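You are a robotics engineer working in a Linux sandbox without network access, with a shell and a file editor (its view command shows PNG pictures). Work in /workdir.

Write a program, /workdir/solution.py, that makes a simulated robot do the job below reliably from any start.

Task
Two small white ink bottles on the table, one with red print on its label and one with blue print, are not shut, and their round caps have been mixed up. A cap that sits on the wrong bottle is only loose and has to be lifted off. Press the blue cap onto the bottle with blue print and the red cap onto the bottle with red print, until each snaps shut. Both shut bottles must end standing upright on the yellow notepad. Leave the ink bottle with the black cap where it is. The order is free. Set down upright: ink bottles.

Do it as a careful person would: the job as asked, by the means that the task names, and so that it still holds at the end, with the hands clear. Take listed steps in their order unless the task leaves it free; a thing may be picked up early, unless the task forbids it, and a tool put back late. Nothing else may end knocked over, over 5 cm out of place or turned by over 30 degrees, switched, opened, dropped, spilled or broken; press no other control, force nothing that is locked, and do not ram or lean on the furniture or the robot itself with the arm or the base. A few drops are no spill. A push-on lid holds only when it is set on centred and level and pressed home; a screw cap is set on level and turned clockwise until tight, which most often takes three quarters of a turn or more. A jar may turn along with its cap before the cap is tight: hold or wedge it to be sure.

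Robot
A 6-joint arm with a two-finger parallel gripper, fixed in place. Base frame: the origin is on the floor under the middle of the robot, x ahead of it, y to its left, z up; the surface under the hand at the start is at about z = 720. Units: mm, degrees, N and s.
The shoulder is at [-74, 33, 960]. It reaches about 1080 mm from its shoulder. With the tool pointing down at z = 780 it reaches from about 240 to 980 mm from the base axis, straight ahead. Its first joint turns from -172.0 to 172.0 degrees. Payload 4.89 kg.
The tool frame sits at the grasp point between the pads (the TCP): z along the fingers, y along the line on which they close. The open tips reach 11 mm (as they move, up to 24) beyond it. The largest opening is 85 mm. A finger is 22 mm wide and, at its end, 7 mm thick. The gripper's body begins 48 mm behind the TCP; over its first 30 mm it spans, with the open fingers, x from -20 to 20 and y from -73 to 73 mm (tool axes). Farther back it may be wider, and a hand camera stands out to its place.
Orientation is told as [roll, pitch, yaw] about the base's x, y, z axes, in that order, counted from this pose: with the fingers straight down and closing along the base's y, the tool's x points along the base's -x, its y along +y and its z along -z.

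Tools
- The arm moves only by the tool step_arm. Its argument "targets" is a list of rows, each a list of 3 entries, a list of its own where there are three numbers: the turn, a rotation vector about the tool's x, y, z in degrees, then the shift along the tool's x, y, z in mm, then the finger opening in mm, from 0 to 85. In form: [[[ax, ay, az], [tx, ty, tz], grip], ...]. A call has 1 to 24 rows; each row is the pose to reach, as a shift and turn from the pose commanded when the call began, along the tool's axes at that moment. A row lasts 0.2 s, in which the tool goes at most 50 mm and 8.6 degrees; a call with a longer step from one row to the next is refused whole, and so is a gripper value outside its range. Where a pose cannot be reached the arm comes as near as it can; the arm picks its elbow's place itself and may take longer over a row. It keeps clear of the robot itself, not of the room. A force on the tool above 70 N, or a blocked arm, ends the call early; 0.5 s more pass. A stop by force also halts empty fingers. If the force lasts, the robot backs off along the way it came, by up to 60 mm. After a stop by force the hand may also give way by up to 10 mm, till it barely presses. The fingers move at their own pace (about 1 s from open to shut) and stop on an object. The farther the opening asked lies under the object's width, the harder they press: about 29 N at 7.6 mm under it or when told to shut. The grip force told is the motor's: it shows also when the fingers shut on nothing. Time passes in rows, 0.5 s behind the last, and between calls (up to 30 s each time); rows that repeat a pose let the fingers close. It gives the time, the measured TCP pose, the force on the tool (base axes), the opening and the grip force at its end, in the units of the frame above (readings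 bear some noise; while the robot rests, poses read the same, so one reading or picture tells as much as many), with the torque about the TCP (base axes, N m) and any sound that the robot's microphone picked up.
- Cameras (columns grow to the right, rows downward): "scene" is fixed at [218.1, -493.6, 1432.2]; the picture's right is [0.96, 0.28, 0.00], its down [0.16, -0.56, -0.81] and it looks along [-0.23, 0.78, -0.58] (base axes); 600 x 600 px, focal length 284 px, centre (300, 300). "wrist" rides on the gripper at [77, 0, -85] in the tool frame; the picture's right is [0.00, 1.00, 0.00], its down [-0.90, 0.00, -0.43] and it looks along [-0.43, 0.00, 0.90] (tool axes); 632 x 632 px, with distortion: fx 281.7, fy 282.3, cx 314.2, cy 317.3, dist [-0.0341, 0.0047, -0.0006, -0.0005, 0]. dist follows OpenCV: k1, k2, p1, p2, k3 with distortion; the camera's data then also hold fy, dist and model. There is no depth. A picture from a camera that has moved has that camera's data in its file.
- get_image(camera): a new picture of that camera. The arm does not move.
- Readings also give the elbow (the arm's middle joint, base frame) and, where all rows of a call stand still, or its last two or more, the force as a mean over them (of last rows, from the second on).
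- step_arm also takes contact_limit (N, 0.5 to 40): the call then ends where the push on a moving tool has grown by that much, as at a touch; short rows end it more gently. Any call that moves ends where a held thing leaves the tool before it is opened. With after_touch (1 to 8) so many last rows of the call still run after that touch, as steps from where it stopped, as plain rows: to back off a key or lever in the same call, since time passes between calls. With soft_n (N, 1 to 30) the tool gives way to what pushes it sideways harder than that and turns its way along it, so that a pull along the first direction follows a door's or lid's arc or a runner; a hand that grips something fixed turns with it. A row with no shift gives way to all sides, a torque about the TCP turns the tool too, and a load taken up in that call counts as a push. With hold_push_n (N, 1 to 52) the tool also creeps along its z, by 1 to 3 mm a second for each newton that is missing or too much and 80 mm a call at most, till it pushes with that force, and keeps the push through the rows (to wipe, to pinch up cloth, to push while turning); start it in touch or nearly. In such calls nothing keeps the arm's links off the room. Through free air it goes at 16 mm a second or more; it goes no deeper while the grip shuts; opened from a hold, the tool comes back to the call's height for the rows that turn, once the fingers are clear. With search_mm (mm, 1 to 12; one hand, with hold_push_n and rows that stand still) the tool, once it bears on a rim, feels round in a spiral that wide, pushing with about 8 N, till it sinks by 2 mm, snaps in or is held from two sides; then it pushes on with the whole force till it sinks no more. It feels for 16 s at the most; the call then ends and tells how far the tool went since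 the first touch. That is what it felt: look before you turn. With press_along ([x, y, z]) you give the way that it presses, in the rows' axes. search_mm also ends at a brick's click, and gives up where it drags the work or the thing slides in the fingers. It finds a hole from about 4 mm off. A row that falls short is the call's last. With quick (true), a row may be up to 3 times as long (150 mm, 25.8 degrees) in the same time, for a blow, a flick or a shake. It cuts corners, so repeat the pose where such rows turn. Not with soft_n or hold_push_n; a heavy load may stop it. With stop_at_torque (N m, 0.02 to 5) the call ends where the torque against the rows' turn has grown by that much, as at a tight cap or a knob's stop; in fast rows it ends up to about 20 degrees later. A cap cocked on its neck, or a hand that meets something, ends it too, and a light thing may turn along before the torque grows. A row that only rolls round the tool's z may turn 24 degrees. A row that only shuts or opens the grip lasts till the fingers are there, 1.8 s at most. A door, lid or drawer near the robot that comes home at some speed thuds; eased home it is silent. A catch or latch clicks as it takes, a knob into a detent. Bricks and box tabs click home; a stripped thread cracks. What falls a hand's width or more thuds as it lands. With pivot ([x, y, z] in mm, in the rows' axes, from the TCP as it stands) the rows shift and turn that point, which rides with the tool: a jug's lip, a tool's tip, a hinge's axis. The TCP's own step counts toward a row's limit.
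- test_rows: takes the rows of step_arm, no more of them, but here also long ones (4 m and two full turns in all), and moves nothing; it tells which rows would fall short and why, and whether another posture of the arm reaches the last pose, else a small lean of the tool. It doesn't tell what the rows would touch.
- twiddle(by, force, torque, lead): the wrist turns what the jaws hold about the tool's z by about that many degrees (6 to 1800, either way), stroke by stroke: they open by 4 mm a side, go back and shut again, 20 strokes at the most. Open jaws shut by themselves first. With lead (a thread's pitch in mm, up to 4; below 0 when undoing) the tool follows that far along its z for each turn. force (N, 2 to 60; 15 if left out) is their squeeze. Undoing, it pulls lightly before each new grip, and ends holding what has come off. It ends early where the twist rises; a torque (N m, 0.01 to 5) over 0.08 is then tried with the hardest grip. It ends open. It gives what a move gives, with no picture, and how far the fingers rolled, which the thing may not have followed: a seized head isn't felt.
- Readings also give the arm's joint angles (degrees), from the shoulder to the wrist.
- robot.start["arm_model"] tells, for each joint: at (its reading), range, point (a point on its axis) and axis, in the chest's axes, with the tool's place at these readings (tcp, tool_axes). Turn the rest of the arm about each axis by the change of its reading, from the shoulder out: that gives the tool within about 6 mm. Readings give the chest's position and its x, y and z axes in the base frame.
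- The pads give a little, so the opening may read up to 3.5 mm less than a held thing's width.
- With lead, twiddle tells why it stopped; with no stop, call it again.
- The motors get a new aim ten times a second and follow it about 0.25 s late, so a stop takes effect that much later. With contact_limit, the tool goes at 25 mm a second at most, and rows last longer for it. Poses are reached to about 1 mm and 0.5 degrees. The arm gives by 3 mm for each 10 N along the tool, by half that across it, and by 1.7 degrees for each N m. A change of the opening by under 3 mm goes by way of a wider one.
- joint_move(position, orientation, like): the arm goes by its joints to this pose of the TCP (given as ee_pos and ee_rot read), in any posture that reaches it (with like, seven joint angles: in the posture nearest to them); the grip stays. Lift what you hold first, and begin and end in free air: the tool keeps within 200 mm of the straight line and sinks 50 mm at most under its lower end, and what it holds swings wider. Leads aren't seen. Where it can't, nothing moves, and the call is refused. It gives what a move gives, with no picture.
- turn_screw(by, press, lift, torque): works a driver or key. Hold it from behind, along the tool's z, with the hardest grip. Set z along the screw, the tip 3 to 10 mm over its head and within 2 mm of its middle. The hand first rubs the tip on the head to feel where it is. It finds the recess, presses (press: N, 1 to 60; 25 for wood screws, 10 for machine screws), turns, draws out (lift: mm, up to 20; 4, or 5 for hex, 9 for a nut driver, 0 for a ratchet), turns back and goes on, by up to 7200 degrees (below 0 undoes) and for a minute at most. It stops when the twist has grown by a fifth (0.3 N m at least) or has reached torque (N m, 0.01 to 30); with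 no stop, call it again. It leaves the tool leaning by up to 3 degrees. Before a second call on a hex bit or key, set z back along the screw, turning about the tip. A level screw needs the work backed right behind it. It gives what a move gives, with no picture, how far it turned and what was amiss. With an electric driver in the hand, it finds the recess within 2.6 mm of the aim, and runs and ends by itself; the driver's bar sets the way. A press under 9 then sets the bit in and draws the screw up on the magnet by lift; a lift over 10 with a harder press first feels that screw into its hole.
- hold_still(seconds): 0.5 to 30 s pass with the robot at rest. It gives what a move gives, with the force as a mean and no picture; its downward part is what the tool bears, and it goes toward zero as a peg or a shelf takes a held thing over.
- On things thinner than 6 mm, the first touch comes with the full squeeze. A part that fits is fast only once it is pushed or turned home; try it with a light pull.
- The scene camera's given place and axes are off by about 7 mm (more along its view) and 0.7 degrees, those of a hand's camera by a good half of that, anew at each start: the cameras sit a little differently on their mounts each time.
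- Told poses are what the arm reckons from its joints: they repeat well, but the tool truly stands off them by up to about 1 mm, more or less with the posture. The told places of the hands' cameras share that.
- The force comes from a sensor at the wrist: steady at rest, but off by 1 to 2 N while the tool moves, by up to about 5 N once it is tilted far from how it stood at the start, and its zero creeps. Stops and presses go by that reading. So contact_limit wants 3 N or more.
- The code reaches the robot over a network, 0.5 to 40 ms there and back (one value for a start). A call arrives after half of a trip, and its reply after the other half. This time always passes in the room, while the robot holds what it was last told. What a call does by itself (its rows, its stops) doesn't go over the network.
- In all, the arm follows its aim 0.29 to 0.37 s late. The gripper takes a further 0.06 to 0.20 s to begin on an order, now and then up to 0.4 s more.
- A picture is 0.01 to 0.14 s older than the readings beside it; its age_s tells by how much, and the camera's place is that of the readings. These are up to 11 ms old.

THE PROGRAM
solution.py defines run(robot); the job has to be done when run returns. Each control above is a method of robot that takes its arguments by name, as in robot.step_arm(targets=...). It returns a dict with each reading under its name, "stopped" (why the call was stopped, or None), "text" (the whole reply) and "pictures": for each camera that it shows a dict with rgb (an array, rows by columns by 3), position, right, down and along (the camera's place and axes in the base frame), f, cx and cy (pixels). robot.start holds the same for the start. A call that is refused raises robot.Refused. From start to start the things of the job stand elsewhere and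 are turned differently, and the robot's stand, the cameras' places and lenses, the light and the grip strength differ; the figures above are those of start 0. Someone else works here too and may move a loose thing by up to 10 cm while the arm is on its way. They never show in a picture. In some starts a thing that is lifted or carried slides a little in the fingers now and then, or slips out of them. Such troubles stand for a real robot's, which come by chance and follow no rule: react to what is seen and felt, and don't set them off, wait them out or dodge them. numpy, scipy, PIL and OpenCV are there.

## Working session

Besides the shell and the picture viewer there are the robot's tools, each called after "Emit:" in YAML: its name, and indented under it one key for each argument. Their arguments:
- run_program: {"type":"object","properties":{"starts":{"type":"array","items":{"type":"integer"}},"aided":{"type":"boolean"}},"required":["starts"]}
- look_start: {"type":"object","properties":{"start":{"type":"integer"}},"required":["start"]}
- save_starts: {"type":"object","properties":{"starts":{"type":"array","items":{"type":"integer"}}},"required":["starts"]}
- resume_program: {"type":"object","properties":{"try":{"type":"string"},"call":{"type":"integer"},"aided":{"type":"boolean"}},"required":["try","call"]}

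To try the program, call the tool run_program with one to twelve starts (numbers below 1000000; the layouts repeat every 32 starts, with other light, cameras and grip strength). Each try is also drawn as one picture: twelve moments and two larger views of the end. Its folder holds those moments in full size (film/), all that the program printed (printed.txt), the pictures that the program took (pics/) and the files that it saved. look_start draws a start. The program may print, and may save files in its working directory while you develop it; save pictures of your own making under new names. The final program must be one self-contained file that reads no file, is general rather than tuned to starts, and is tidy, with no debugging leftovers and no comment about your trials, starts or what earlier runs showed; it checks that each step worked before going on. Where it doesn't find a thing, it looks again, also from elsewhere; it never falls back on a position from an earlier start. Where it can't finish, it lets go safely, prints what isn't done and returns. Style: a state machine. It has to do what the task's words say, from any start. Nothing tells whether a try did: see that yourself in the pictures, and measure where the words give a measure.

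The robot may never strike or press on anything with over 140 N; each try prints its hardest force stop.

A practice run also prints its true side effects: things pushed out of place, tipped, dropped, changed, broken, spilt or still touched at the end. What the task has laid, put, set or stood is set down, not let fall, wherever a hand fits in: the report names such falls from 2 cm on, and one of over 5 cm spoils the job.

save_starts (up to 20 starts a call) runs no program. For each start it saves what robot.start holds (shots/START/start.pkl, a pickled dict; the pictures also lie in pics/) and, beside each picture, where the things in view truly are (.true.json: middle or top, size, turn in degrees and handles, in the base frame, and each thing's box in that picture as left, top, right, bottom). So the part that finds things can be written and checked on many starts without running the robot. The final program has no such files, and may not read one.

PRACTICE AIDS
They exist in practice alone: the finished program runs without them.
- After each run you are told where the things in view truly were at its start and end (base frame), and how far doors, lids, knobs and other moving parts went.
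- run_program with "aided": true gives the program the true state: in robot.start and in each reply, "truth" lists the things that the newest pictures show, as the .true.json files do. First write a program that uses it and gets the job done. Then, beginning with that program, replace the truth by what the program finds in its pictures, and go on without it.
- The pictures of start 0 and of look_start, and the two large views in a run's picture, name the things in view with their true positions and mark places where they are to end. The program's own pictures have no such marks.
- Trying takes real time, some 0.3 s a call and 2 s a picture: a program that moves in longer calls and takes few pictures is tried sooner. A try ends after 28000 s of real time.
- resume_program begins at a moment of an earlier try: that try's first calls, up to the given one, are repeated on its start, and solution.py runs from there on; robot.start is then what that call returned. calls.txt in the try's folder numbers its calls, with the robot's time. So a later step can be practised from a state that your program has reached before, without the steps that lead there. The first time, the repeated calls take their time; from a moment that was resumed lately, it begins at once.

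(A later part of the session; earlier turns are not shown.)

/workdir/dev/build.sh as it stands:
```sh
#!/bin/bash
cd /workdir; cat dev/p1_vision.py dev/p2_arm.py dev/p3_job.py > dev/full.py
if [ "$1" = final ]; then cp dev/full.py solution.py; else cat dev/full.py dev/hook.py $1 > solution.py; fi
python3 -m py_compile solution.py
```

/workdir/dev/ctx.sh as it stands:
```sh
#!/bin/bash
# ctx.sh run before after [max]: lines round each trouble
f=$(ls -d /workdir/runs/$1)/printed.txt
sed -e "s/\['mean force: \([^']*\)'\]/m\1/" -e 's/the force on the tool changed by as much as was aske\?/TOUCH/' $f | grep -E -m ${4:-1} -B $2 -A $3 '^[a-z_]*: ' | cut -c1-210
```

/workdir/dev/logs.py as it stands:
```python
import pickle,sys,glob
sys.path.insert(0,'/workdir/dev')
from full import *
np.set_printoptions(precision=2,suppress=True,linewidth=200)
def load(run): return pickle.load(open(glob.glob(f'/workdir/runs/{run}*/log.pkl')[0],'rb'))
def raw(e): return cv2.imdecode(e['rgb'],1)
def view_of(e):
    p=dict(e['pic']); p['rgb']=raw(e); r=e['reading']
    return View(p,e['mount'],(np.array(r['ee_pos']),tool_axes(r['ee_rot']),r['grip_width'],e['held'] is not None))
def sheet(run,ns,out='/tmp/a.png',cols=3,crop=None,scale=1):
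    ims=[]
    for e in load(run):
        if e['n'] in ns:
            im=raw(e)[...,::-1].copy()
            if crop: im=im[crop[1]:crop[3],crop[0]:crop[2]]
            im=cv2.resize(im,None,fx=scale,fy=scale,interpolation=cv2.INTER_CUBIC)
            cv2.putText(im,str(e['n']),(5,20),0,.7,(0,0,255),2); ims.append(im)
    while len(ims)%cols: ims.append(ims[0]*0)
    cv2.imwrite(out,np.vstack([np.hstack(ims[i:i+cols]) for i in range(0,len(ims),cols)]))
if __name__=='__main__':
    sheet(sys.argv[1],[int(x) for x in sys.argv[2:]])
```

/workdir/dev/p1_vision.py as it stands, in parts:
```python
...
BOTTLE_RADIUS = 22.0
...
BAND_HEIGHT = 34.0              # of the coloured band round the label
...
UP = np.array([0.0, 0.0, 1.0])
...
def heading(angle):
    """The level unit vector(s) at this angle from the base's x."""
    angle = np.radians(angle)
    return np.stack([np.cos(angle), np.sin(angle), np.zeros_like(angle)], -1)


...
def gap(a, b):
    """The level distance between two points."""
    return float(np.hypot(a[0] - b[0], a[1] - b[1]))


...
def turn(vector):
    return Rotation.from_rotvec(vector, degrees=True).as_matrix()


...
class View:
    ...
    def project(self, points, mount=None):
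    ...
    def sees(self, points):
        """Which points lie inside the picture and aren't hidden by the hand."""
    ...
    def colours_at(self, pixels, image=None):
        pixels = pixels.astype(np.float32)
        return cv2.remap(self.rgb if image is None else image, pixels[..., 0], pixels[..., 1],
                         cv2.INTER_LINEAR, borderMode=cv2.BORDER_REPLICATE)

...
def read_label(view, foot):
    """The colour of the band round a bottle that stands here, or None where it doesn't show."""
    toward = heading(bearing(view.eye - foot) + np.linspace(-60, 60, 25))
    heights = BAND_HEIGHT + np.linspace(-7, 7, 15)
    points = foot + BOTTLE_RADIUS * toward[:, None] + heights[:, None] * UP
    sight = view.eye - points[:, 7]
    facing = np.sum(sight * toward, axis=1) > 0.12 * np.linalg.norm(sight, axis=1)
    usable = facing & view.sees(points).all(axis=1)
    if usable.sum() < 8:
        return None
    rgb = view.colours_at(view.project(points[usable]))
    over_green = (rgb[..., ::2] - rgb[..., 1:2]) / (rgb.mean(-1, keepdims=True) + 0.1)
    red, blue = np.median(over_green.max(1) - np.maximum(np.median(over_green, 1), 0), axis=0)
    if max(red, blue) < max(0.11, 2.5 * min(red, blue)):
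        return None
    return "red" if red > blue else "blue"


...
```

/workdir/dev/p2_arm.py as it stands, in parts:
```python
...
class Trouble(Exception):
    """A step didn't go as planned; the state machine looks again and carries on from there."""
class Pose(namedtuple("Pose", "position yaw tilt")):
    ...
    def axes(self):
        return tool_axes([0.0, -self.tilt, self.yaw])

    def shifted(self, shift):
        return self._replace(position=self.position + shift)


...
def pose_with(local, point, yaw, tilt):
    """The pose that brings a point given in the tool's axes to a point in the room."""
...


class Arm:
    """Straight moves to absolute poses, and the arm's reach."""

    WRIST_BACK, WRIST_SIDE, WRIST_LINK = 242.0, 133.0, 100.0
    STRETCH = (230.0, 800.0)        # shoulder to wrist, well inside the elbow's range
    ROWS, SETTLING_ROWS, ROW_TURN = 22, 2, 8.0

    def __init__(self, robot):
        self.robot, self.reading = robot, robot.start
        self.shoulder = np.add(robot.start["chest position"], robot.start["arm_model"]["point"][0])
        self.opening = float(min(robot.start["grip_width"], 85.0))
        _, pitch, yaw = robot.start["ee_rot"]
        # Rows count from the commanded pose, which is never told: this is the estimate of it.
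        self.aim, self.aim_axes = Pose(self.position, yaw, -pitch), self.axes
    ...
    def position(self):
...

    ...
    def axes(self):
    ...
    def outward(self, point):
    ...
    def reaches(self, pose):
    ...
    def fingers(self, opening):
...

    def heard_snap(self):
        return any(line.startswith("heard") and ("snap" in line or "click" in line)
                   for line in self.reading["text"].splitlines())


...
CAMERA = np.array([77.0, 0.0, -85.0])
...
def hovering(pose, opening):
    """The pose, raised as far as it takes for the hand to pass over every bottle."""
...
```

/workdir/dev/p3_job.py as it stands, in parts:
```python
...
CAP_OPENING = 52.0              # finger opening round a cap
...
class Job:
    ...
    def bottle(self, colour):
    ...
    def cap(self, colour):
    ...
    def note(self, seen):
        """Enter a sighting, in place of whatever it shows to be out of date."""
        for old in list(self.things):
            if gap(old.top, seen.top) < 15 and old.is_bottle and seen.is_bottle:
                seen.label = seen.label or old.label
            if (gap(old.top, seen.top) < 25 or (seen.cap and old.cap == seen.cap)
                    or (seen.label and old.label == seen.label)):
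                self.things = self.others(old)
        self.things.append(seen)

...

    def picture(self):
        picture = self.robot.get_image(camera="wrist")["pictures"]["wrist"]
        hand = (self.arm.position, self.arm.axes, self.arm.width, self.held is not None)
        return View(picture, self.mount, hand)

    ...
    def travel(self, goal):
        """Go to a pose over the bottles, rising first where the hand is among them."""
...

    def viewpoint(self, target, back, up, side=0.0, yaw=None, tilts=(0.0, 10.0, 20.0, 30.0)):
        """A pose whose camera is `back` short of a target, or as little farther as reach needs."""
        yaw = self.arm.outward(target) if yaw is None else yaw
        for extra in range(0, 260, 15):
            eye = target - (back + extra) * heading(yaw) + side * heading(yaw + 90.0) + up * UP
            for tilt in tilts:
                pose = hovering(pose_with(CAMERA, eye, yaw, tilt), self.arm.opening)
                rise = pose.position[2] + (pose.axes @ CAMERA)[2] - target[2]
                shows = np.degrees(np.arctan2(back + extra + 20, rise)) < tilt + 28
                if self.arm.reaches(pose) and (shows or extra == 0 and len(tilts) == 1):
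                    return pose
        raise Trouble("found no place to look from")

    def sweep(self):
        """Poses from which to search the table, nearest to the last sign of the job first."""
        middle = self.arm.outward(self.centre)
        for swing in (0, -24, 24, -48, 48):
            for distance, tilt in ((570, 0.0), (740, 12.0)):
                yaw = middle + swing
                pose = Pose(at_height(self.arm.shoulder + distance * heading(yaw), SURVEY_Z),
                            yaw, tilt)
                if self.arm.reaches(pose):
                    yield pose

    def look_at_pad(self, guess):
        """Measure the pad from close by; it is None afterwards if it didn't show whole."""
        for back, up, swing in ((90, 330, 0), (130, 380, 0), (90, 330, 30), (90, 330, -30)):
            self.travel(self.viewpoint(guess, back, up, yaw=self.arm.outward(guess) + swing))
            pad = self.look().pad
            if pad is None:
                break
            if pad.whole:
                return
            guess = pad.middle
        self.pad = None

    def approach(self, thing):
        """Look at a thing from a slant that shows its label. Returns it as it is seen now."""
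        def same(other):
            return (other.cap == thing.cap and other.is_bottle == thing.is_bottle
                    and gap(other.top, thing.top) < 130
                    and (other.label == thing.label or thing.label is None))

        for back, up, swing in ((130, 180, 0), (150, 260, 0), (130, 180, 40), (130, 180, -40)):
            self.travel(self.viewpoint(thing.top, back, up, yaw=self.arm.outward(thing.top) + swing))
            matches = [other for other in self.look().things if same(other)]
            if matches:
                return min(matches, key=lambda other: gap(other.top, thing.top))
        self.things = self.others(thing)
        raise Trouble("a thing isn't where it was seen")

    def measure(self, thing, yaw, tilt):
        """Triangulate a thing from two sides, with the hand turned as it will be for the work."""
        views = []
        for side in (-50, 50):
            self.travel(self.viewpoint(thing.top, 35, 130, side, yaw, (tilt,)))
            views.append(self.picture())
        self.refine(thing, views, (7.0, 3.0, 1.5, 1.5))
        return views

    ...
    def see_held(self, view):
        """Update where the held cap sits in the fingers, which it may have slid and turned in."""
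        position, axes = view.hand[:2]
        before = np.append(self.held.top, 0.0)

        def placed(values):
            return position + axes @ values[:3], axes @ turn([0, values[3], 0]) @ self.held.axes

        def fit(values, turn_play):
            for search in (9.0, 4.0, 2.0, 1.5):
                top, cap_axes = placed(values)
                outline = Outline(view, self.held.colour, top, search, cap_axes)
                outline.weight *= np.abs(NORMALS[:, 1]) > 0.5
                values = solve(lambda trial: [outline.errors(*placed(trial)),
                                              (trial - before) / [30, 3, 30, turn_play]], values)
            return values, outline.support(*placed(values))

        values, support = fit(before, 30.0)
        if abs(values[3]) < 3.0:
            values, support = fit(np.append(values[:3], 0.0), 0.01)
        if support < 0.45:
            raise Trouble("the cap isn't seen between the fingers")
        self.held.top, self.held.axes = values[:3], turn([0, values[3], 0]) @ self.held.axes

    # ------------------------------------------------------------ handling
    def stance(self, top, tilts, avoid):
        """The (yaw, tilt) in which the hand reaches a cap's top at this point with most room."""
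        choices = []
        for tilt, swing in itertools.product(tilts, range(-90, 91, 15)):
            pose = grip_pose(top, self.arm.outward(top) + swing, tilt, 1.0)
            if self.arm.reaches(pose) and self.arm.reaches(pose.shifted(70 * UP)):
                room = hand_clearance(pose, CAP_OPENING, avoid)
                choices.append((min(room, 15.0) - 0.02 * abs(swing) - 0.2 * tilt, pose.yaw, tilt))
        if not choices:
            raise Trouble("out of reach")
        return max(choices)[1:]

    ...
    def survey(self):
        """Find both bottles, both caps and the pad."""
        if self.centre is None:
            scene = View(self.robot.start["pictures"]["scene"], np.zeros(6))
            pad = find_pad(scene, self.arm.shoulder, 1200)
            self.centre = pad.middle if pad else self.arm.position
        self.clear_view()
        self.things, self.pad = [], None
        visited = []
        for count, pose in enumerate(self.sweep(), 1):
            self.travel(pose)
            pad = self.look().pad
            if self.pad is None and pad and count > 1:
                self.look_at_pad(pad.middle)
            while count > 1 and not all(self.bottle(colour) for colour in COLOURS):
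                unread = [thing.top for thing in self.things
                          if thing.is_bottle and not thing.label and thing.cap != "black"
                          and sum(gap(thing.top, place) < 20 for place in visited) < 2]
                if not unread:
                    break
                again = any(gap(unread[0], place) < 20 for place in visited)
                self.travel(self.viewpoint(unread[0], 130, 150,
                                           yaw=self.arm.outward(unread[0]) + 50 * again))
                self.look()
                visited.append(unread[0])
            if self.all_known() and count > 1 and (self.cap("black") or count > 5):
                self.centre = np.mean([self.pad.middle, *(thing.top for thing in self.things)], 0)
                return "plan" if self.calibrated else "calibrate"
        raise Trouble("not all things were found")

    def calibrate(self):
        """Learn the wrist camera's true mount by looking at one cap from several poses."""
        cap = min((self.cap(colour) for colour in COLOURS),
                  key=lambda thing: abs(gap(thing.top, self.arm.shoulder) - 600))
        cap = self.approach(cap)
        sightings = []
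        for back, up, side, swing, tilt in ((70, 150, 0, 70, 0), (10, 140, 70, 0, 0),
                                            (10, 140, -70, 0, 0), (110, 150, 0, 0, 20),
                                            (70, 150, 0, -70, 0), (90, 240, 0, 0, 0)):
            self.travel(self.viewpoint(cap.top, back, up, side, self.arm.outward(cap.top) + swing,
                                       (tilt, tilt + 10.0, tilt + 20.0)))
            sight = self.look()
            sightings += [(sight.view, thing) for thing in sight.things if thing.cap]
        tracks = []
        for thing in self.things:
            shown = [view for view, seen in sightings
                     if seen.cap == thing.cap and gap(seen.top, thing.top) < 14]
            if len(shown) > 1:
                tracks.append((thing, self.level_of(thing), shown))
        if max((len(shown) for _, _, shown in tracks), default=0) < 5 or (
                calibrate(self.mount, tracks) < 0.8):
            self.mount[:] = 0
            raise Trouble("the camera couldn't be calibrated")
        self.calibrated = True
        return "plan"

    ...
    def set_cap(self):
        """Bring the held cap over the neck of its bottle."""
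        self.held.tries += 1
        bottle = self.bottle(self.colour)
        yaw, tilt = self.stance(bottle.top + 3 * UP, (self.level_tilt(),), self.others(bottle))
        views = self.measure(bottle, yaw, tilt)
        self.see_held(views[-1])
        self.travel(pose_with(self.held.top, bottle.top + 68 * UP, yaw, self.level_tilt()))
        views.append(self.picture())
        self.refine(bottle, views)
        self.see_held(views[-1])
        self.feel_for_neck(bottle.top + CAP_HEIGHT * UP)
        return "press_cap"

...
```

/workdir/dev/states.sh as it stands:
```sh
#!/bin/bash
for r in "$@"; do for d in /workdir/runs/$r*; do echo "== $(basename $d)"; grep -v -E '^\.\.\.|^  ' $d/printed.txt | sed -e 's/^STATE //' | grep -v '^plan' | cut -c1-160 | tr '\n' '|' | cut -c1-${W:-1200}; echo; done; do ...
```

```bash
cd /workdir && python3 - <<'E'
import re
p='dev/p1_vision.py'; s=open(p).read()
old=s[s.index('    heights = BAND_HEIGHT + np.linspace(-7, 7, 15)'):s.index('    return "red" if red > blue else "blue"')]
new='''    points = foot + BOTTLE_RADIUS * toward[:, None] + (BAND_HEIGHT + np.arange(-8, 9))[:, None] * UP
    sight = view.eye - points.mean(axis=1)
    facing = np.sum(sight * toward, axis=1) > 0.12 * np.linalg.norm(sight, axis=1)
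    usable = facing & view.sees(points).all(axis=1)
    if usable.sum() < 8:
        return None
    rgb = view.colours_at(view.project(points[usable]))
    over_green = (rgb[..., ::2] - rgb[..., 1:2]) / (rgb.mean(-1, keepdims=True) + 0.1)
    below = np.minimum.accumulate(over_green, axis=1)
    above = np.minimum.accumulate(over_green[:, ::-1], axis=1)[:, ::-1]
    red, blue = np.median(np.max(over_green - np.maximum(below, above), axis=1), axis=0)
    if max(red, blue) < max(0.08, 2.5 * min(red, blue)):
        return None
'''
s=s.replace(old,new); open(p,'w').write(s)

p='dev/p2_arm.py'; s=open(p).read()
s=s.replace('''    def heard_snap(self):''','''    def settle(self):
        self.reading = self.robot.hold_still(seconds=0.6)

    def heard_snap(self):''')
s=s.replace("ROWS, SETTLING_ROWS, ROW_TURN = 22, 2, 8.0","ROWS, SETTLING_ROWS, ROW_TURN = 22, 2, 8.0")
open(p,'w').write(s)

p='dev/p3_job.py'; s=open(p).read()
s=s.replace('''    def picture(self):
        picture =''','''    def picture(self):
        self.arm.settle()
        picture =''')
old=s[s.index('    def viewpoint('):s.index('    def sweep(')]
new='''    def viewpoint(self, target, back, up, side=0.0, swing=0.0, least_tilt=0.0):
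        """A pose whose camera is `back` short of a target, or as little farther as reach needs."""
        yaw, choices = self.arm.outward(target) + swing, []
        for extra, tilt in itertools.product(range(0, 260, 15), least_tilt + np.arange(0, 31, 10)):
            eye = target - (back + extra) * heading(yaw) + side * heading(yaw + 90.0) + up * UP
            pose = hovering(pose_with(CAMERA, eye, yaw, tilt), self.arm.opening)
            if self.arm.reaches(pose):
                rise = pose.position[2] + pose.axes[2] @ CAMERA - target[2]
                hidden = np.degrees(np.arctan2(back + extra + 20, rise)) - tilt - 28
                choices.append((max(hidden, 0.0), pose))
        if not choices:
            raise Trouble("found no place to look from")
        return min(choices, key=lambda choice: choice[0])[1]

    def side_views(self, top, yaw, tilt):
        """Two poses from which to triangulate a point, with the hand turned like this."""
        eye = top - 35 * heading(yaw) + 130 * UP
        return [hovering(pose_with(CAMERA, eye + side * heading(yaw + 90.0), yaw, tilt), CAP_OPENING)
                for side in (-50, 50)]

'''
s=s.replace(old,new)
s=s.replace("self.travel(self.viewpoint(guess, back, up, yaw=self.arm.outward(guess) + swing))","self.travel(self.viewpoint(guess, back, up, swing=swing))")
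s=s.replace("self.travel(self.viewpoint(thing.top, back, up, yaw=self.arm.outward(thing.top) + swing))","self.travel(self.viewpoint(thing.top, back, up, swing=swing))")
s=s.replace('''        for side in (-50, 50):
            self.travel(self.viewpoint(thing.top, 35, 130, side, yaw, (tilt,)))
''','''        for pose in self.side_views(thing.top, yaw, tilt):
            self.travel(pose)
''')
s=s.replace('''                self.travel(self.viewpoint(unread[0], 130, 150,
                                           yaw=self.arm.outward(unread[0]) + 50 * again))''','''                self.travel(self.viewpoint(unread[0], 130, 150, swing=50 * again))''')
s=s.replace('''            self.travel(self.viewpoint(cap.top, back, up, side, self.arm.outward(cap.top) + swing,
                                       (tilt, tilt + 10.0, tilt + 20.0)))''','''            self.travel(self.viewpoint(cap.top, back, up, side, swing, tilt))''')
s=s.replace('''            if self.arm.reaches(pose) and self.arm.reaches(pose.shifted(70 * UP)):''','''            if all(map(self.arm.reaches, [pose, pose.shifted(70 * UP),
                                          *self.side_views(top, pose.yaw, tilt)])):''')
s=s.replace('''        """Update where the held cap sits in the fingers, which it may have slid and turned in."""''','''        """Update where the held cap sits in the fingers. Returns whether it showed well enough."""''')
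s=s.replace('''        if support < 0.45:
            raise Trouble("the cap isn't seen between the fingers")
        self.held.top, self.held.axes = values[:3], turn([0, values[3], 0]) @ self.held.axes
''','''        if support > 0.45:
            self.held.top, self.held.axes = values[:3], turn([0, values[3], 0]) @ self.held.axes
        return support > 0.45
''')
s=s.replace('''        self.see_held(views[-1])
        self.travel(pose_with(self.held.top, bottle.top + 68''','''        seen = self.see_held(views[-1])
        self.travel(pose_with(self.held.top, bottle.top + 68''')
s=s.replace('''        self.see_held(views[-1])
        self.feel_for_neck''','''        if not (self.see_held(views[-1]) or seen):
            raise Trouble("the cap isn't seen between the fingers")
        self.feel_for_neck''')
s=s.replace('''        for old in list(self.things):
            if gap(old''','''        if seen.cap in self.shut and seen.is_bottle:
            seen.label = seen.label or seen.cap
        for old in list(self.things):
            if gap(old''')
open(p,'w').write(s)
E
grep -n "yaw=self" dev/p3_job.py; python3 - <<'E'
import glob,json,collections
c=collections.Counter(); 
for f in glob.glob('/workdir/shots/*/pics/*scene*.true.json'):
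    d=json.load(open(f)); d=d if isinstance(d,list) else d.get('things',d)
    for t in d: c[(t['name'],tuple(t.get('size',[])))]+=1
for k,v in sorted(c.items()): print(k,v)
E
```

```text
('ink refill pot', (44.0, 44.0, 56.0)) 41
('marker', (16.0, 16.0, 132.0)) 3
('marker cap', (17.0, 17.0, 34.0)) 5
('paper strip', ()) 2
('refill pot cap', (32.0, 32.0, 13.0)) 29
('ruler', (312.0, 34.0, 3.0)) 9
('test log pad', (148.0, 210.0, 8.0)) 16
('tray of untested markers', (164.0, 132.0, 14.0)) 1
```

```bash
cd /workdir && dev/build.sh && rm -rf runs/00[2-7]_start0 && df -h . | tail -1
```

```text
/dev/vda        252G  3.8G   78G   5% /
```

Emit:
run_program:
  starts: [32,33,34,36,37,41,45,47]
  aided: true

```text
start 32: the program ran to its end; ended at 215 s after 160 calls; force stops 0; side effects: none; picture: runs/011_start32/film.png
truly, at the start (base frame, mm): ink refill pot middle [137.0, 565.0, 748.0], turned -46.0 degrees; ink refill pot middle [200.0, 480.0, 748.0], turned 0.0 degrees; test log pad middle [198.0, 796.0, 724.0], turned -79.0 degrees; refill pot cap middle [200.0, 480.0, 772.0], turned 0.0 degrees; refill pot cap middle [410.0, 490.0, 772.0], turned 0.0 degrees; refill pot cap middle [300.0, 670.0, 727.0], turned 0.0 degrees; ink refill pot middle [410.0, 490.0, 748.0], turned 0.0 degrees
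truly, at the end (base frame, mm): ink refill pot middle [158.0, 763.0, 756.0], turned -55.0 degrees; ink refill pot middle [227.0, 789.0, 756.0], turned 3.0 degrees; test log pad middle [198.0, 796.0, 724.0], turned -79.0 degrees; refill pot cap middle [158.0, 763.0, 780.0], turned 9.0 degrees; refill pot cap middle [227.0, 789.0, 780.0], turned 5.0 degrees; marker cap middle [85.0, 996.0, 846.0], turned 46.0 degrees; marker cap middle [97.0, 1010.0, 848.0], turned 41.0 degrees; marker cap middle [80.0, 1015.0, 848.0], turned 21.0 degrees; marker cap middle [95.0, 1026.0, 848.0], turned -71.0 degrees; marker middle [83.0, 1014.0, 794.0], turned 41.0 degrees; pen cup middle [71.0, 1019.0, 773.0], turned 0.0 degrees; refill pot cap middle [410.0, 490.0, 772.0], turned 0.0 degrees; ink refill pot middle [410.0, 490.0, 748.0], turned 0.0 degrees; paper strip middle [-176.0, 831.0, 724.0], its own corners [[-222.0, 682.0, 720.0], [-129.0, 683.0, 738.0], [-132.0, 980.0, 733.0], [-226.0, 979.0, 720.0]], 100% lying open
                                                                                                                                                                                                                                                                                                                                                                                                                                                                                                                                                                                                                                                                                                                                                                                                                                                                                                                                                                                                                                                                                                                                                                                                                                                                                                                                                                                                                          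                                                                                                                                                                                                                                                                                                                                                                                                                                                                                                                                                                                                                                                                                                                                                                                                                                                                                                                                                                                                                   
cpu 12 visits {'survey': 1, 'calibrate': 1, 'plan': 7, 'take_cap': 2, 'set_cap': 2, 'press_cap': 2, 'take_bottle': 2, 'carry_bottle': 2, 'verify': 1}

start 33: the program ran to its end; ended at 232 s after 173 calls; force stops 0; side effects: none; picture: runs/011_start33/film.png
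truly, at the start (base frame, mm): ink refill pot middle [75.0, 595.0, 748.0], turned -11.0 degrees; ink refill pot middle [250.0, 541.0, 748.0], turned 0.0 degrees; test log pad middle [117.0, 862.0, 724.0], turned -82.0 degrees; ruler middle [-140.0, 588.0, 721.0], turned 2.0 degrees; marker cap middle [-418.0, 578.0, 732.0], turned -92.0 degrees; marker cap middle [-418.0, 641.0, 732.0], turned 92.0 degrees; marker middle [-467.0, 608.0, 731.0], turned 88.0 degrees; tray of untested markers middle [-470.0, 625.0, 727.0], turned 0.0 degrees
truly, at the end (base frame, mm): ink refill pot middle [148.0, 839.0, 756.0], turned -16.0 degrees; ink refill pot middle [74.0, 852.0, 756.0], turned 48.0 degrees; test log pad middle [117.0, 862.0, 724.0], turned -82.0 degrees; refill pot cap middle [74.0, 852.0, 780.0], turned 52.0 degrees; refill pot cap middle [148.0, 839.0, 780.0], turned 13.0 degrees; marker cap middle [135.0, 996.0, 846.0], turned 46.0 degrees; marker cap middle [147.0, 1010.0, 848.0], turned 41.0 degrees; marker cap middle [130.0, 1015.0, 848.0], turned 21.0 degrees; marker cap middle [145.0, 1026.0, 848.0], turned -71.0 degrees; marker middle [120.0, 1004.0, 794.0], turned 46.0 degrees; marker middle [133.0, 1014.0, 794.0], turned 41.0 degrees; marker middle [118.0, 1021.0, 795.0], turned 21.0 degrees; pen cup middle [121.0, 1019.0, 773.0], turned 0.0 degrees; paper strip middle [-126.0, 831.0, 724.0], its own corners [[-172.0, 682.0, 720.0], [-79.0, 683.0, 738.0], [-82.0, 980.0, 733.0], [-176.0, 979.0, 720.0]], 100% lying open
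                                                                                                                                                                                                                                                                                                                                                                                                                                                                                                                                                                                                                                                                                                                                                                                                                                                                                                                                                                                                                                                                                                                                                                                                                                                                                                                                                                                                                                                                                                                                                                                                                                                                                                                                                                                                                                                                                                                                                                                                                                                                                                                                                                                                                                                                                                                                                                                                                                             
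cpu 14 visits {'survey': 1, 'calibrate': 1, 'plan': 7, 'take_cap': 2, 'set_cap': 2, 'press_cap': 2, 'take_bottle': 2, 'carry_bottle': 2, 'verify': 1}

start 34: the program ran to its end; ended at 216 s after 160 calls; force stops 0; side effects: none; picture: runs/011_start34/film.png
truly, at the start (base frame, mm): ink refill pot middle [565.0, 609.0, 748.0], turned -114.0 degrees; ink refill pot middle [594.0, 311.0, 748.0], turned -45.0 degrees; test log pad middle [812.0, 525.0, 724.0], turned 76.0 degrees; refill pot cap middle [594.0, 311.0, 772.0], turned -45.0 degrees; refill pot cap middle [750.0, 170.0, 772.0], turned -45.0 degrees; ink refill pot middle [750.0, 170.0, 748.0], turned -45.0 degrees
truly, at the end (base frame, mm): ink refill pot middle [841.0, 496.0, 756.0], turned -132.0 degrees; ink refill pot middle [759.0, 495.0, 756.0], turned -40.0 degrees; test log pad middle [812.0, 525.0, 724.0], turned 76.0 degrees; refill pot cap middle [841.0, 496.0, 780.0], turned -44.0 degrees; refill pot cap middle [759.0, 495.0, 780.0], turned -36.0 degrees; marker cap middle [835.0, 715.0, 846.0], turned 1.0 degrees; marker cap middle [853.0, 716.0, 848.0], turned -4.0 degrees; marker cap middle [864.0, 729.0, 848.0], turned -116.0 degrees; marker cap middle [845.0, 732.0, 848.0], turned -24.0 degrees; marker middle [846.0, 729.0, 794.0], turned -4.0 degrees; marker middle [830.0, 731.0, 794.0], turned 1.0 degrees; pen cup middle [841.0, 741.0, 773.0], turned -45.0 degrees; refill pot cap middle [750.0, 170.0, 772.0], turned -45.0 degrees
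                                                                                                                                                                                                                                                                                                                                                                                                                                                                                                                                                                                                                                                                                                                                                                                                                                                                                                                                                                                                                                                                                                                                                                                                                                                                                                                                                                                                                                                                                                                                                                                                                                                                                                                                                                                                                                                                                                                                                                                                                                                                                                                                                                                                                                                                                                                                                                                                                                             
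cpu 13 visits {'survey': 1, 'calibrate': 1, 'plan': 7, 'take_cap': 2, 'set_cap': 2, 'press_cap': 2, 'take_bottle': 2, 'carry_bottle': 2, 'verify': 1}

start 36: the program ran to its end; ended at 583 s after 452 calls; force stops 0; side effects: none; picture: runs/011_start36/film.png
truly, at the start (base frame, mm): ink refill pot middle [50.0, 470.0, 748.0], turned 0.0 degrees; ink refill pot middle [200.0, 470.0, 748.0], turned 0.0 degrees; test log pad middle [102.0, 811.0, 724.0], turned -27.0 degrees; refill pot cap middle [410.0, 480.0, 772.0], turned 0.0 degrees; ink refill pot middle [410.0, 480.0, 748.0], turned 0.0 degrees; refill pot cap middle [200.0, 470.0, 772.0], turned 0.0 degrees; refill pot cap middle [300.0, 670.0, 727.0], turned 0.0 degrees
truly, at the end (base frame, mm): ink refill pot middle [50.0, 470.0, 748.0], turned 0.0 degrees; ink refill pot middle [200.0, 470.0, 748.0], turned 0.0 degrees; test log pad middle [102.0, 811.0, 724.0], turned -27.0 degrees; refill pot cap middle [241.0, 486.0, 727.0], turned 4.0 degrees; ink refill pot middle [410.0, 480.0, 748.0], turned 0.0 degrees; refill pot cap middle [50.0, 470.0, 772.0], turned 17.0 degrees
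                                                                                                                                                                                                                                                                                                                                                                                                                                                                                                                                                                                                                                                                                                                                                                                                                                                                                                                                                                                                                                                                                                                                                                                                                                                                                                                                                                                                                                                                                                                                                                                                                                                                                                                                                                                                                                                                                                                                                                                                                                                                                                                                                                                                                                                                                                                                                                                                                                                                             
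cpu 47 visits {'survey': 15, 'calibrate': 1, 'plan': 18, 'take_cap': 16, 'set_cap': 2, 'press_cap': 1, 'recover': 15}

start 37: the program ran to its end; ended at 416 s after 300 calls; force stops 0; side effects: none; picture: runs/011_start37/film.png
truly, at the start (base frame, mm): ink refill pot middle [148.0, 925.0, 748.0], turned 94.0 degrees; ink refill pot middle [250.0, 761.0, 748.0], turned 0.0 degrees; test log pad middle [323.0, 935.0, 724.0], turned 127.0 degrees; refill pot cap middle [250.0, 761.0, 772.0], turned 0.0 degrees; refill pot cap middle [460.0, 771.0, 772.0], turned 0.0 degrees; refill pot cap middle [350.0, 770.0, 727.0], turned 0.0 degrees; ink refill pot middle [460.0, 771.0, 748.0], turned 0.0 degrees
truly, at the end (base frame, mm): ink refill pot middle [310.0, 880.0, 756.0], turned 84.0 degrees; ink refill pot middle [250.0, 761.0, 748.0], turned 0.0 degrees; test log pad middle [323.0, 935.0, 724.0], turned 127.0 degrees; refill pot cap middle [250.0, 761.0, 772.0], turned 5.0 degrees; refill pot cap middle [310.0, 880.0, 780.0], turned -2.0 degrees; refill pot cap middle [460.0, 771.0, 772.0], turned 0.0 degrees; ink refill pot middle [460.0, 771.0, 748.0], turned 0.0 degrees; marker cap middle [135.0, 1096.0, 846.0], turned 46.0 degrees; marker cap middle [147.0, 1110.0, 848.0], turned 41.0 degrees; marker cap middle [145.0, 1126.0, 848.0], turned -71.0 degrees; pen cup middle [121.0, 1119.0, 773.0], turned 0.0 degrees; ruler middle [-140.0, 688.0, 721.0], turned 2.0 degrees
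                                                                                                                                                                                                                                                                                                                                                                                                                                                                                                                                                                                                                                                                                                                                                                                                                                                                                                                                                                                                                                                                                                                                                                                                                                                                                                                                                                                                                                                                                                                                                                                                                                                                                                                                                                                                                                                                                                                                                                                                                                                                                                                                                                                                                                                                                                                                                                                                                                        
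cpu 49 visits {'survey': 15, 'calibrate': 1, 'plan': 20, 'take_cap': 2, 'set_cap': 2, 'press_cap': 2, 'take_bottle': 16, 'carry_bottle': 1, 'recover': 15}

start 41: the program ran to its end; ended at 401 s after 297 calls; force stops 0; side effects: none; picture: runs/011_start41/film.png
truly, at the start (base frame, mm): ink refill pot middle [108.0, 796.0, 748.0], turned 73.0 degrees; ink refill pot middle [264.0, 700.0, 748.0], turned 0.0 degrees; test log pad middle [371.0, 961.0, 724.0], turned -145.0 degrees; ruler middle [-90.0, 688.0, 721.0], turned 2.0 degrees; refill pot cap middle [264.0, 700.0, 772.0], turned 0.0 degrees
truly, at the end (base frame, mm): ink refill pot middle [371.0, 899.0, 756.0], turned 57.0 degrees; ink refill pot middle [264.0, 701.0, 748.0], turned 1.0 degrees; test log pad middle [371.0, 961.0, 724.0], turned -145.0 degrees; refill pot cap middle [264.0, 701.0, 772.0], turned -5.0 degrees; refill pot cap middle [474.0, 710.0, 772.0], turned 0.0 degrees; ink refill pot middle [474.0, 710.0, 748.0], turned 0.0 degrees; refill pot cap middle [371.0, 899.0, 780.0], turned -3.0 degrees; ruler middle [-90.0, 688.0, 721.0], turned 2.0 degrees; marker cap middle [185.0, 1096.0, 846.0], turned 46.0 degrees; marker cap middle [197.0, 1110.0, 848.0], turned 41.0 degrees
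                                                                                                                                                                                                                                                                                                                                                                                                                                                                                                                                                                                                                                                                                                                                                                                                                                                                                                                                                                                                                                                                                                                                                                                                                                                                                                                                                                                                                                                                                                                                                                                                                                                                                                                                                                                                                                                                                                                                                                                                                                                                                                                                                                                                                                                                                                                                                                                                                                        
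cpu 45 visits {'survey': 15, 'calibrate': 1, 'plan': 20, 'take_cap': 2, 'set_cap': 2, 'press_cap': 2, 'take_bottle': 16, 'carry_bottle': 1, 'recover': 15}

start 45: the program ran to its end; ended at 251 s after 187 calls; force stops 0; side effects: none; picture: runs/011_start45/film.png
truly, at the start (base frame, mm): ink refill pot middle [159.0, 612.0, 748.0], turned 116.0 degrees; ink refill pot middle [250.0, 567.0, 748.0], turned 0.0 degrees; test log pad middle [115.0, 810.0, 724.0], turned -20.0 degrees; refill pot cap middle [250.0, 567.0, 772.0], turned 0.0 degrees; ruler middle [-140.0, 638.0, 721.0], turned 2.0 degrees; refill pot cap middle [350.0, 720.0, 727.0], turned 0.0 degrees; refill pot cap middle [460.0, 577.0, 772.0], turned 0.0 degrees; ink refill pot middle [460.0, 577.0, 748.0], turned 0.0 degrees
truly, at the end (base frame, mm): ink refill pot middle [116.0, 753.0, 756.0], turned 120.0 degrees; ink refill pot middle [125.0, 827.0, 756.0], turned 13.0 degrees; test log pad middle [115.0, 810.0, 724.0], turned -20.0 degrees; refill pot cap middle [116.0, 753.0, 780.0], turned 13.0 degrees; refill pot cap middle [125.0, 827.0, 780.0], turned 15.0 degrees; marker cap middle [135.0, 1046.0, 846.0], turned 46.0 degrees; marker cap middle [147.0, 1060.0, 848.0], turned 41.0 degrees; marker cap middle [130.0, 1065.0, 848.0], turned 21.0 degrees; marker cap middle [145.0, 1076.0, 848.0], turned -71.0 degrees; marker middle [120.0, 1054.0, 794.0], turned 46.0 degrees; marker middle [133.0, 1064.0, 794.0], turned 41.0 degrees; marker middle [118.0, 1071.0, 795.0], turned 21.0 degrees; pen cup middle [121.0, 1069.0, 773.0], turned 0.0 degrees; paper strip middle [-126.0, 881.0, 724.0], its own corners [[-172.0, 732.0, 720.0], [-79.0, 733.0,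 738.0], [-82.0, 1030.0, 733.0], [-176.0, 1029.0, 720.0]], 100% lying open; ruler middle [-140.0, 638.0, 721.0], turned 2.0 degrees
                                                                                                                                                                                                                                                                                                                                                                                                                                                                                                                                                                                                                                                                                                                                                                                                                                                                                                                                                                                                                                                                                                                                                                                                                                                                                                                                                                                                                                                                                                                                                                                                                                                                                                                                                                                                                                                                                                                                                                                                                                                                                                                                                                                                                                                                                                                                                            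                                                                                 
cpu 12 visits {'survey': 1, 'calibrate': 1, 'plan': 7, 'take_cap': 2, 'set_cap': 2, 'press_cap': 2, 'take_bottle': 2, 'carry_bottle': 2, 'verify': 1}

start 47: the program ran to its end; ended at 223 s after 163 calls; force stops 0; side effects: none; picture: runs/011_start47/film.png
truly, at the start (base frame, mm): ink refill pot middle [607.0, 663.0, 748.0], turned 18.0 degrees; ink refill pot middle [668.0, 314.0, 748.0], turned -45.0 degrees; test log pad middle [845.0, 408.0, 724.0], turned -68.0 degrees; refill pot cap middle [823.0, 173.0, 772.0], turned -45.0 degrees; ink refill pot middle [823.0, 173.0, 748.0], turned -45.0 degrees; refill pot cap middle [757.0, 262.0, 727.0], turned -45.0 degrees; refill pot cap middle [668.0, 314.0, 772.0], turned -45.0 degrees
truly, at the end (base frame, mm): ink refill pot middle [836.0, 375.0, 756.0], turned -7.0 degrees; ink refill pot middle [768.0, 408.0, 756.0], turned -42.0 degrees; test log pad middle [845.0, 408.0, 724.0], turned -68.0 degrees; refill pot cap middle [836.0, 375.0, 780.0], turned -47.0 degrees; refill pot cap middle [768.0, 408.0, 780.0], turned -35.0 degrees; marker cap middle [835.0, 644.0, 846.0], turned 1.0 degrees; marker cap middle [853.0, 646.0, 848.0], turned -4.0 degrees; marker cap middle [864.0, 659.0, 848.0], turned -116.0 degrees; marker cap middle [845.0, 662.0, 848.0], turned -24.0 degrees; refill pot cap middle [823.0, 173.0, 772.0], turned -45.0 degrees; ink refill pot middle [823.0, 173.0, 748.0], turned -45.0 degrees; marker middle [846.0, 658.0, 794.0], turned -4.0 degrees; marker middle [830.0, 660.0, 794.0], turned 1.0 degrees; marker middle [858.0, 672.0, 795.0], turned -116.0 degrees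; marker middle [841.0, 675.0, 795.0], turned -24.0 degrees; pen cup middle [841.0, 670.0, 773.0], turned -45.0 degrees
                                                                                                                                                                                                                                                                                                                                                                                                                                                                                                                                                                                                                                                                                                                                                                                                                                                                                                                                                                                                                                                                                                                                                                                                                                                                                                                                                                                                                                                                                                                                                                                                                                                                                                                                                                                                                                                                                                                                                                                                                                                                                                                                                                                                                                                                                                                                                                        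                                                                     
cpu 12 visits {'survey': 1, 'calibrate': 1, 'plan': 7, 'take_cap': 2, 'set_cap': 2, 'press_cap': 2, 'take_bottle': 2, 'carry_bottle': 2, 'verify': 1}
```

```bash
cd /workdir; W=600 dev/states.sh 011_start36 011_start37 011_start41; dev/ctx.sh 011_start36 22 14 1;  dev/ctx.sh 011_start37 8 2 1; dev/ctx.sh 011_start41 8 2 1
```

```text
== 011_start36
survey None|calibrate None|take_cap blue|set_cap blue|press_cap blue|take_cap red|set_cap red|set_cap: a move was stopped (stopped in row 6: the held thing left the tool; the commanded pose is now the measured one)|recover red|survey red|take_cap red|take_cap: the cap isn't between the fingers|recover red|survey red|take_cap red|take_cap: the cap isn't between the fingers|recover red|survey red|take_cap red|take_cap: the cap isn't between the fingers|recover red|survey red|take_cap red|take_cap: the cap isn't between the fingers|recover red|survey red|take_cap red|take_cap: the cap isn't betwe

== 011_start37
survey None|calibrate None|take_cap blue|set_cap blue|press_cap blue|take_cap red|set_cap red|press_cap red|take_bottle blue|carry_bottle blue|take_bottle red|take_bottle: out of reach|recover red|survey red|take_bottle red|take_bottle: out of reach|recover red|survey red|take_bottle red|take_bottle: out of reach|recover red|survey red|take_bottle red|take_bottle: out of reach|recover red|survey red|take_bottle red|take_bottle: out of reach|recover red|survey red|take_bottle red|take_bottle: out of reach|recover red|survey red|take_bottle red|take_bottle: out of reach|recover red|survey red|ta

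== 011_start41
survey None|calibrate None|take_cap blue|set_cap blue|press_cap blue|take_cap red|set_cap red|press_cap red|take_bottle blue|carry_bottle blue|take_bottle red|take_bottle: out of reach|recover red|survey red|take_bottle red|take_bottle: out of reach|recover red|survey red|take_bottle red|take_bottle: out of reach|recover red|survey red|take_bottle red|take_bottle: out of reach|recover red|survey red|take_bottle red|take_bottle: out of reach|recover red|survey red|take_bottle red|take_bottle: out of reach|recover red|survey red|take_bottle red|take_bottle: out of reach|recover red|survey red|ta

     saw [('red', '-', None, [299.6, 670.1, 733.4])]
  #73 95.5 p[361.0, 691.9, 818.4] r[0.2, -0.1, 70.3] f[0.6, 0.6, -0.6] g52.3/0 m[0.38, 0.79, -0.87]
  #74 96.6 p[361.0, 692.0, 818.5] r[0.2, -0.1, 70.3] f[0.7, 0.4, -0.9] g52.3/0 m[0.36, 0.52, -0.79]
  #75 picture
  #76 98.2 p[266.4, 727.1, 818.8] r[0.1, -0.1, 70.3] f[0.7, 0.8, -0.2] g52.3/0 m[0.01, 0.68, -0.22]
  #77 99.3 p[266.4, 727.2, 818.9] r[0.2, -0.1, 70.3] f[0.8, 0.3, -0.2] g52.3/0 m[0.75, 0.6, -0.32]
  #78 picture
     measured red [299.64 670.15 733.3 ]
  #79 100.8 p[299.8, 669.7, 818.9] r[0.2, -0.1, 70.3] f[0.1, 0.8, -0.8] g52.3/0 m[0.46, 0.06, -0.58]
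  #80 105.2 p[299.5, 670.6, 744.9] r[0.2, -0.1, 70.3] f[0.0, 0.9, -0.4] g52.3/0 
  #81 106.3 p[299.6, 670.6, 745.1] r[0.2, -0.1, 70.3] f[-0.3, 1.0, -0.3] g52.3/0 m[-0.22, 0.8, -0.38]
  #82 picture
  #83 108.0 p[299.6, 670.6, 745.2] r[0.1, -0.1, 70.3] f[0.0, 0.7, -0.2] g31.7/43 m[-0.14, 0.64, -0.28]
     grasped [ 0.43 -0.21 11.9 ]
  #84 110.2 p[299.3, 670.4, 760.9] r[0.2, -0.1, 70.3] f[0.4, 0.2, -1.4] g31.7/44 m[0.02, 0.52, -1.43] TRUE cap in hand [ 0.51  0.08 18.9 ] tilt 0
STATE plan red
STATE set_cap red
  #85 112.6 p[299.2, 670.3, 822.9] r[0.2, -0.1, 70.3] f[0.4, 0.6, -1.2] g31.7/43 m[0.15, 0.34, -0.86] TRUE cap in hand [ 0.38  0.02 18.9 ] tilt 0
  #86 115.2 p[259.5, 496.7, 822.5] r[-0.1, -0.1, 73.2] f[0.7, 0.9, -0.4] g31.7/44 m[0.55, 0.55, -0.43] TRUE cap in hand [-0.11  0.6  18.5 ] tilt 0
  #87 116.3 p[259.6, 496.8, 822.5] r[-0.1, -0.1, 73.2] f[1.2, 0.9, -0.2] g31.7/44 m[0.62, 1.01, -0.43] TRUE cap in hand [ 0.01  0.66 18.5 ] tilt 0
  #88 picture
  #89 118.2 p[163.7, 524.7, 822.7] r[-0.1, -0.1, 73.2] f[0.7, -0.1, -0.3] g0.0/36 ['mean force: [-0.15, 1.33, -0.37]', 'stopped in row 6: the held thing left the tool; the commanded pose is '] TRUE cap in hand 
set_cap: a move was stopped (stopped in row 6: the held thing left the tool; the commanded pose is now the measured one)
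STATE recover red
  #90 119.2 p[163.8, 524.7, 822.8] r[-0.1, -0.1, 73.2] f[0.7, -0.1, -0.2] g0.0/36 m[0.82, 0.01, -0.1] TRUE cap in hand [ 14.9  -84.92  95.92] tilt 0
STATE survey red
  #91 121.2 p[203.2, 551.0, 1020.8] r[-0.2, 0.1, 75.3] f[-0.3, 1.3, -1.3] g85.2/0 m[-0.15, 0.48, -0.4]
  #92 122.3 p[203.1, 551.0, 1020.7] r[-0.2, 0.0, 75.2] f[0.1, 0.7, -1.3] g85.2/0 m[-0.24, 0.99, -1.19]
  #93 picture
     saw [('blue', 'B', 'blue', [50.1, 470.2, 778.5]), ('red', '-', None, [240.8, 486.2, 733.4]), (None, 'B', None, [199.9, 469.9, 776.0]), ('black', 'B', None, [410.1, 480.1, 778.5])]
  #94 124.9 p[246.0, 716.0, 1019.3] r[0.3, -12.1, 75.5] f[0.0, 0.8, -0.5] g85.2/0 m[0.48, 1.89, -0.2]
  #95 126.0 p[245.9, 716.1, 1019.4] r[0.3, -12.1, 75.5] f[0.2, 0.9, -0.1] g85.2/0 m[0.29, 0.95, -0.24]
  #96 picture
     saw []
  #97 129.2 p[191.7, 443.0, 872.8] r[-0.3, -20.0, 73.4] f[-0.1, 1.2, -0.5] g85.2/0 m[-0.02, 0.88, -0.78]
  #98 130.3 p[191.8, 443.1, 872.9] r[-0.3, -20.0, 73.4] f[0.0, 1.0, -0.6] g85.2/0 m[0.08, 1.2, -0.56]
  #99 picture
  #128 185.5 p[330.1, 943.9, 1022.7] r[-0.2, -29.9, 74.0] f[-1.1, -0.1, -0.7] g85.2/0 m[-0.98, -0.21, -0.57]
  #129 picture
     saw []
     pad (array([329.27, 939.52, 728.  ]), array([188.72, 144.39]), 37.23483657836914)
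  #130 188.6 p[243.3, 733.1, 906.2] r[0.3, -20.1, 75.7] f[-0.3, 0.1, -0.3] g85.2/0 m[-0.41, -0.68, -0.52]
  #131 189.7 p[243.4, 733.2, 906.3] r[0.3, -20.1, 75.7] f[-0.2, -0.1, -0.4] g85.2/0 m[-0.32, 0.11, -0.33]
  #132 picture
     saw [('blue', 'B', 'blue', [309.9, 878.8, 786.5]), ('red', 'B', 'red', [250.1, 760.3, 778.5]), ('black', 'B', None, [459.5, 769.8, 778.5])]
take_bottle: out of reach
STATE recover red
STATE survey red
  #125 176.0 p[354.1, 928.4, 1022.7] r[0.2, -29.9, 72.4] f[1.7, -0.7, 0.7] g85.1/0 m[1.61, -0.81, 0.63]
  #126 picture
     saw [('blue', 'B', 'blue', [371.5, 897.8, 786.5])]
     pad (array([365.53, 966.73, 728.  ]), array([145.83, 188.44]), 35.39479446411133)
  #127 179.2 p[257.7, 673.3, 905.0] r[0.0, -20.4, 73.5] f[0.6, -0.4, 0.3] g85.1/0 m[0.52, -1.66, 0.14]
  #128 180.3 p[257.8, 673.4, 904.9] r[0.0, -20.4, 73.5] f[0.8, -0.7, 0.1] g85.1/0 m[0.86, -0.63, 0.14]
  #129 picture
     saw [('red', 'B', 'red', [264.5, 700.7, 778.5])]
take_bottle: out of reach
STATE recover red
STATE survey red
```

```bash
cd /workdir && grep -n -m1 -B22 -A6 "isn't between" runs/011_start36/printed.txt | cut -c1-200; cd dev; python3 - <<'E'
from logs import *
L=load('011_start36')
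print([e['n'] for e in L][25:45])
for e in L:
    if e['n']==93:
        for t in e['truth']: print(t)
E
```

```text
140-     pad (array([ 98.76, 802.79, 728.  ]), array([188.72, 145.79]), 63.43495178222657)
141-STATE plan red
142-STATE take_cap red
143-  #100 131.9 p[191.5, 442.7, 902.5] r[0.2, -20.0, 73.8] f[0.6, 1.4, -1.0] g85.2/0 ['mean force: [0.06, 1.04, -1.01]']
144-  #101 133.0 p[191.6, 442.7, 902.4] r[0.2, -19.9, 73.7] f[0.7, 1.2, -0.8] g85.2/0 ['mean force: [0.42, 1.17, -1.25]']
145-  #102 picture
146-     saw [('blue', 'B', 'blue', [49.5, 470.4, 778.5]), ('red', '-', None, [240.4, 486.1, 733.4]), (None, 'B', 'red', [199.6, 470.3, 776.0])]
147-  #103 134.9 p[231.1, 458.9, 859.8] r[0.0, -19.9, 69.6] f[0.4, 1.3, -0.8] g85.2/0 ['mean force: [0.67, 1.71, -0.93]']
148-  #104 136.0 p[231.0, 458.9, 859.9] r[0.0, -19.9, 69.6] f[0.6, 1.4, -0.8] g85.2/0 ['mean force: [0.38, 1.16, -0.8]']
149-  #105 picture
150-     saw [('red', '-', None, [240.4, 486.1, 733.4]), (None, 'B', 'red', [199.4, 470.3, 776.0])]
151-  #106 138.7 p[299.5, 458.7, 819.2] r[-0.2, -0.2, 24.4] f[0.0, 0.5, -0.1] g52.3/0 ['mean force: [-0.05, 0.5, -0.35]']
152-  #107 139.8 p[299.5, 458.7, 819.3] r[-0.1, -0.2, 24.4] f[-0.1, 0.6, 0.0] g52.3/0 ['mean force: [-0.05, 0.51, 0.14]']
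153-  #108 picture
154-  #109 141.5 p[257.1, 548.7, 819.2] r[-0.2, -0.2, 24.4] f[0.4, 0.6, -0.2] g52.3/0 ['mean force: [0.03, 0.85, -0.42]']
155-  #110 142.6 p[257.2, 548.6, 819.2] r[-0.2, -0.2, 24.4] f[0.7, 0.4, -0.4] g52.3/0 ['mean force: [0.46, 0.13, -0.37]']
156-  #111 picture
157-     measured red [240.24 486.28 733.05]
158-  #112 144.1 p[240.6, 486.9, 818.3] r[-0.1, -0.2, 24.4] f[0.1, 1.0, 0.3] g52.3/0 ['mean force: [0.26, 0.3, -0.11]']
159-  #113 148.5 p[240.7, 485.8, 745.7] r[-0.2, -0.2, 24.4] f[1.1, 0.8, -0.7] g52.3/0 
160-  #114 149.6 p[240.7, 485.9, 745.7] r[-0.1, -0.2, 24.4] f[0.8, 0.9, -0.7] g52.3/0 ['mean force: [0.7, 0.7, -0.63]']
161-  #115 picture
162:take_cap: the cap isn't between the fingers
163-STATE recover red
164-  #116 152.2 p[240.2, 485.4, 819.0] r[-0.1, -0.2, 24.4] f[0.0, 0.4, -1.8] g52.3/0 ['mean force: [0.24, 0.43, -1.47]']
165-STATE survey red
166-  #117 154.7 p[202.8, 551.6, 1020.4] r[0.1, -0.3, 75.6] f[0.7, 0.5, -0.8] g85.2/0 ['mean force: [0.25, 0.18, -0.09]']
167-  #118 155.8 p[202.8, 551.5, 1020.4] r[0.1, -0.3, 75.5] f[0.5, 0.1, -0.5] g85.2/0 ['mean force: [0.71, 0.21, -0.54]']
168-  #119 picture
[96, 99, 102, 105, 108, 111, 115, 119, 122, 125, 128, 131, 134, 137, 141, 145, 148, 151, 154, 157]
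{'name': 'ink refill pot', 'centre': [50.0, 470.0, 748.0], 'size': [44.0, 44.0, 56.0], 'yaw': 0.0, 'tilt': 0, 'foot_top_z': [720.0, 776.0]}
{'name': 'ink refill pot', 'centre': [200.0, 470.0, 748.0], 'size': [44.0, 44.0, 56.0], 'yaw': 0.0, 'tilt': 0, 'foot_top_z': [720.0, 776.0]}
{'name': 'test log pad', 'centre': [102.0, 811.0, 724.0], 'size': [148.0, 210.0, 8.0], 'yaw': -27.0, 'tilt': 0, 'foot_top_z': [720.0, 728.0]}
{'name': 'refill pot cap', 'centre': [50.0, 470.0, 772.0], 'size': [32.0, 32.0, 13.0], 'yaw': 17.0, 'tilt': 0, 'foot_top_z': [765.0, 779.0]}
{'name': 'refill pot cap', 'centre': [241.0, 486.0, 727.0], 'size': [32.0, 32.0, 13.0], 'yaw': 4.0, 'tilt': 0, 'foot_top_z': [720.0, 733.0]}
{'name': 'refill pot cap', 'centre': [410.0, 480.0, 772.0], 'size': [32.0, 32.0, 13.0], 'yaw': 0.0, 'tilt': 0, 'foot_top_z': [765.0, 779.0]}
{'name': 'ink refill pot', 'centre': [410.0, 480.0, 748.0], 'size': [44.0, 44.0, 56.0], 'yaw': 0.0, 'tilt': 0, 'foot_top_z': [720.0, 776.0]}
```

```bash
cd /workdir && python3 dev/logs.py 011_start36 105 111 115
```

```text
(no output)
```

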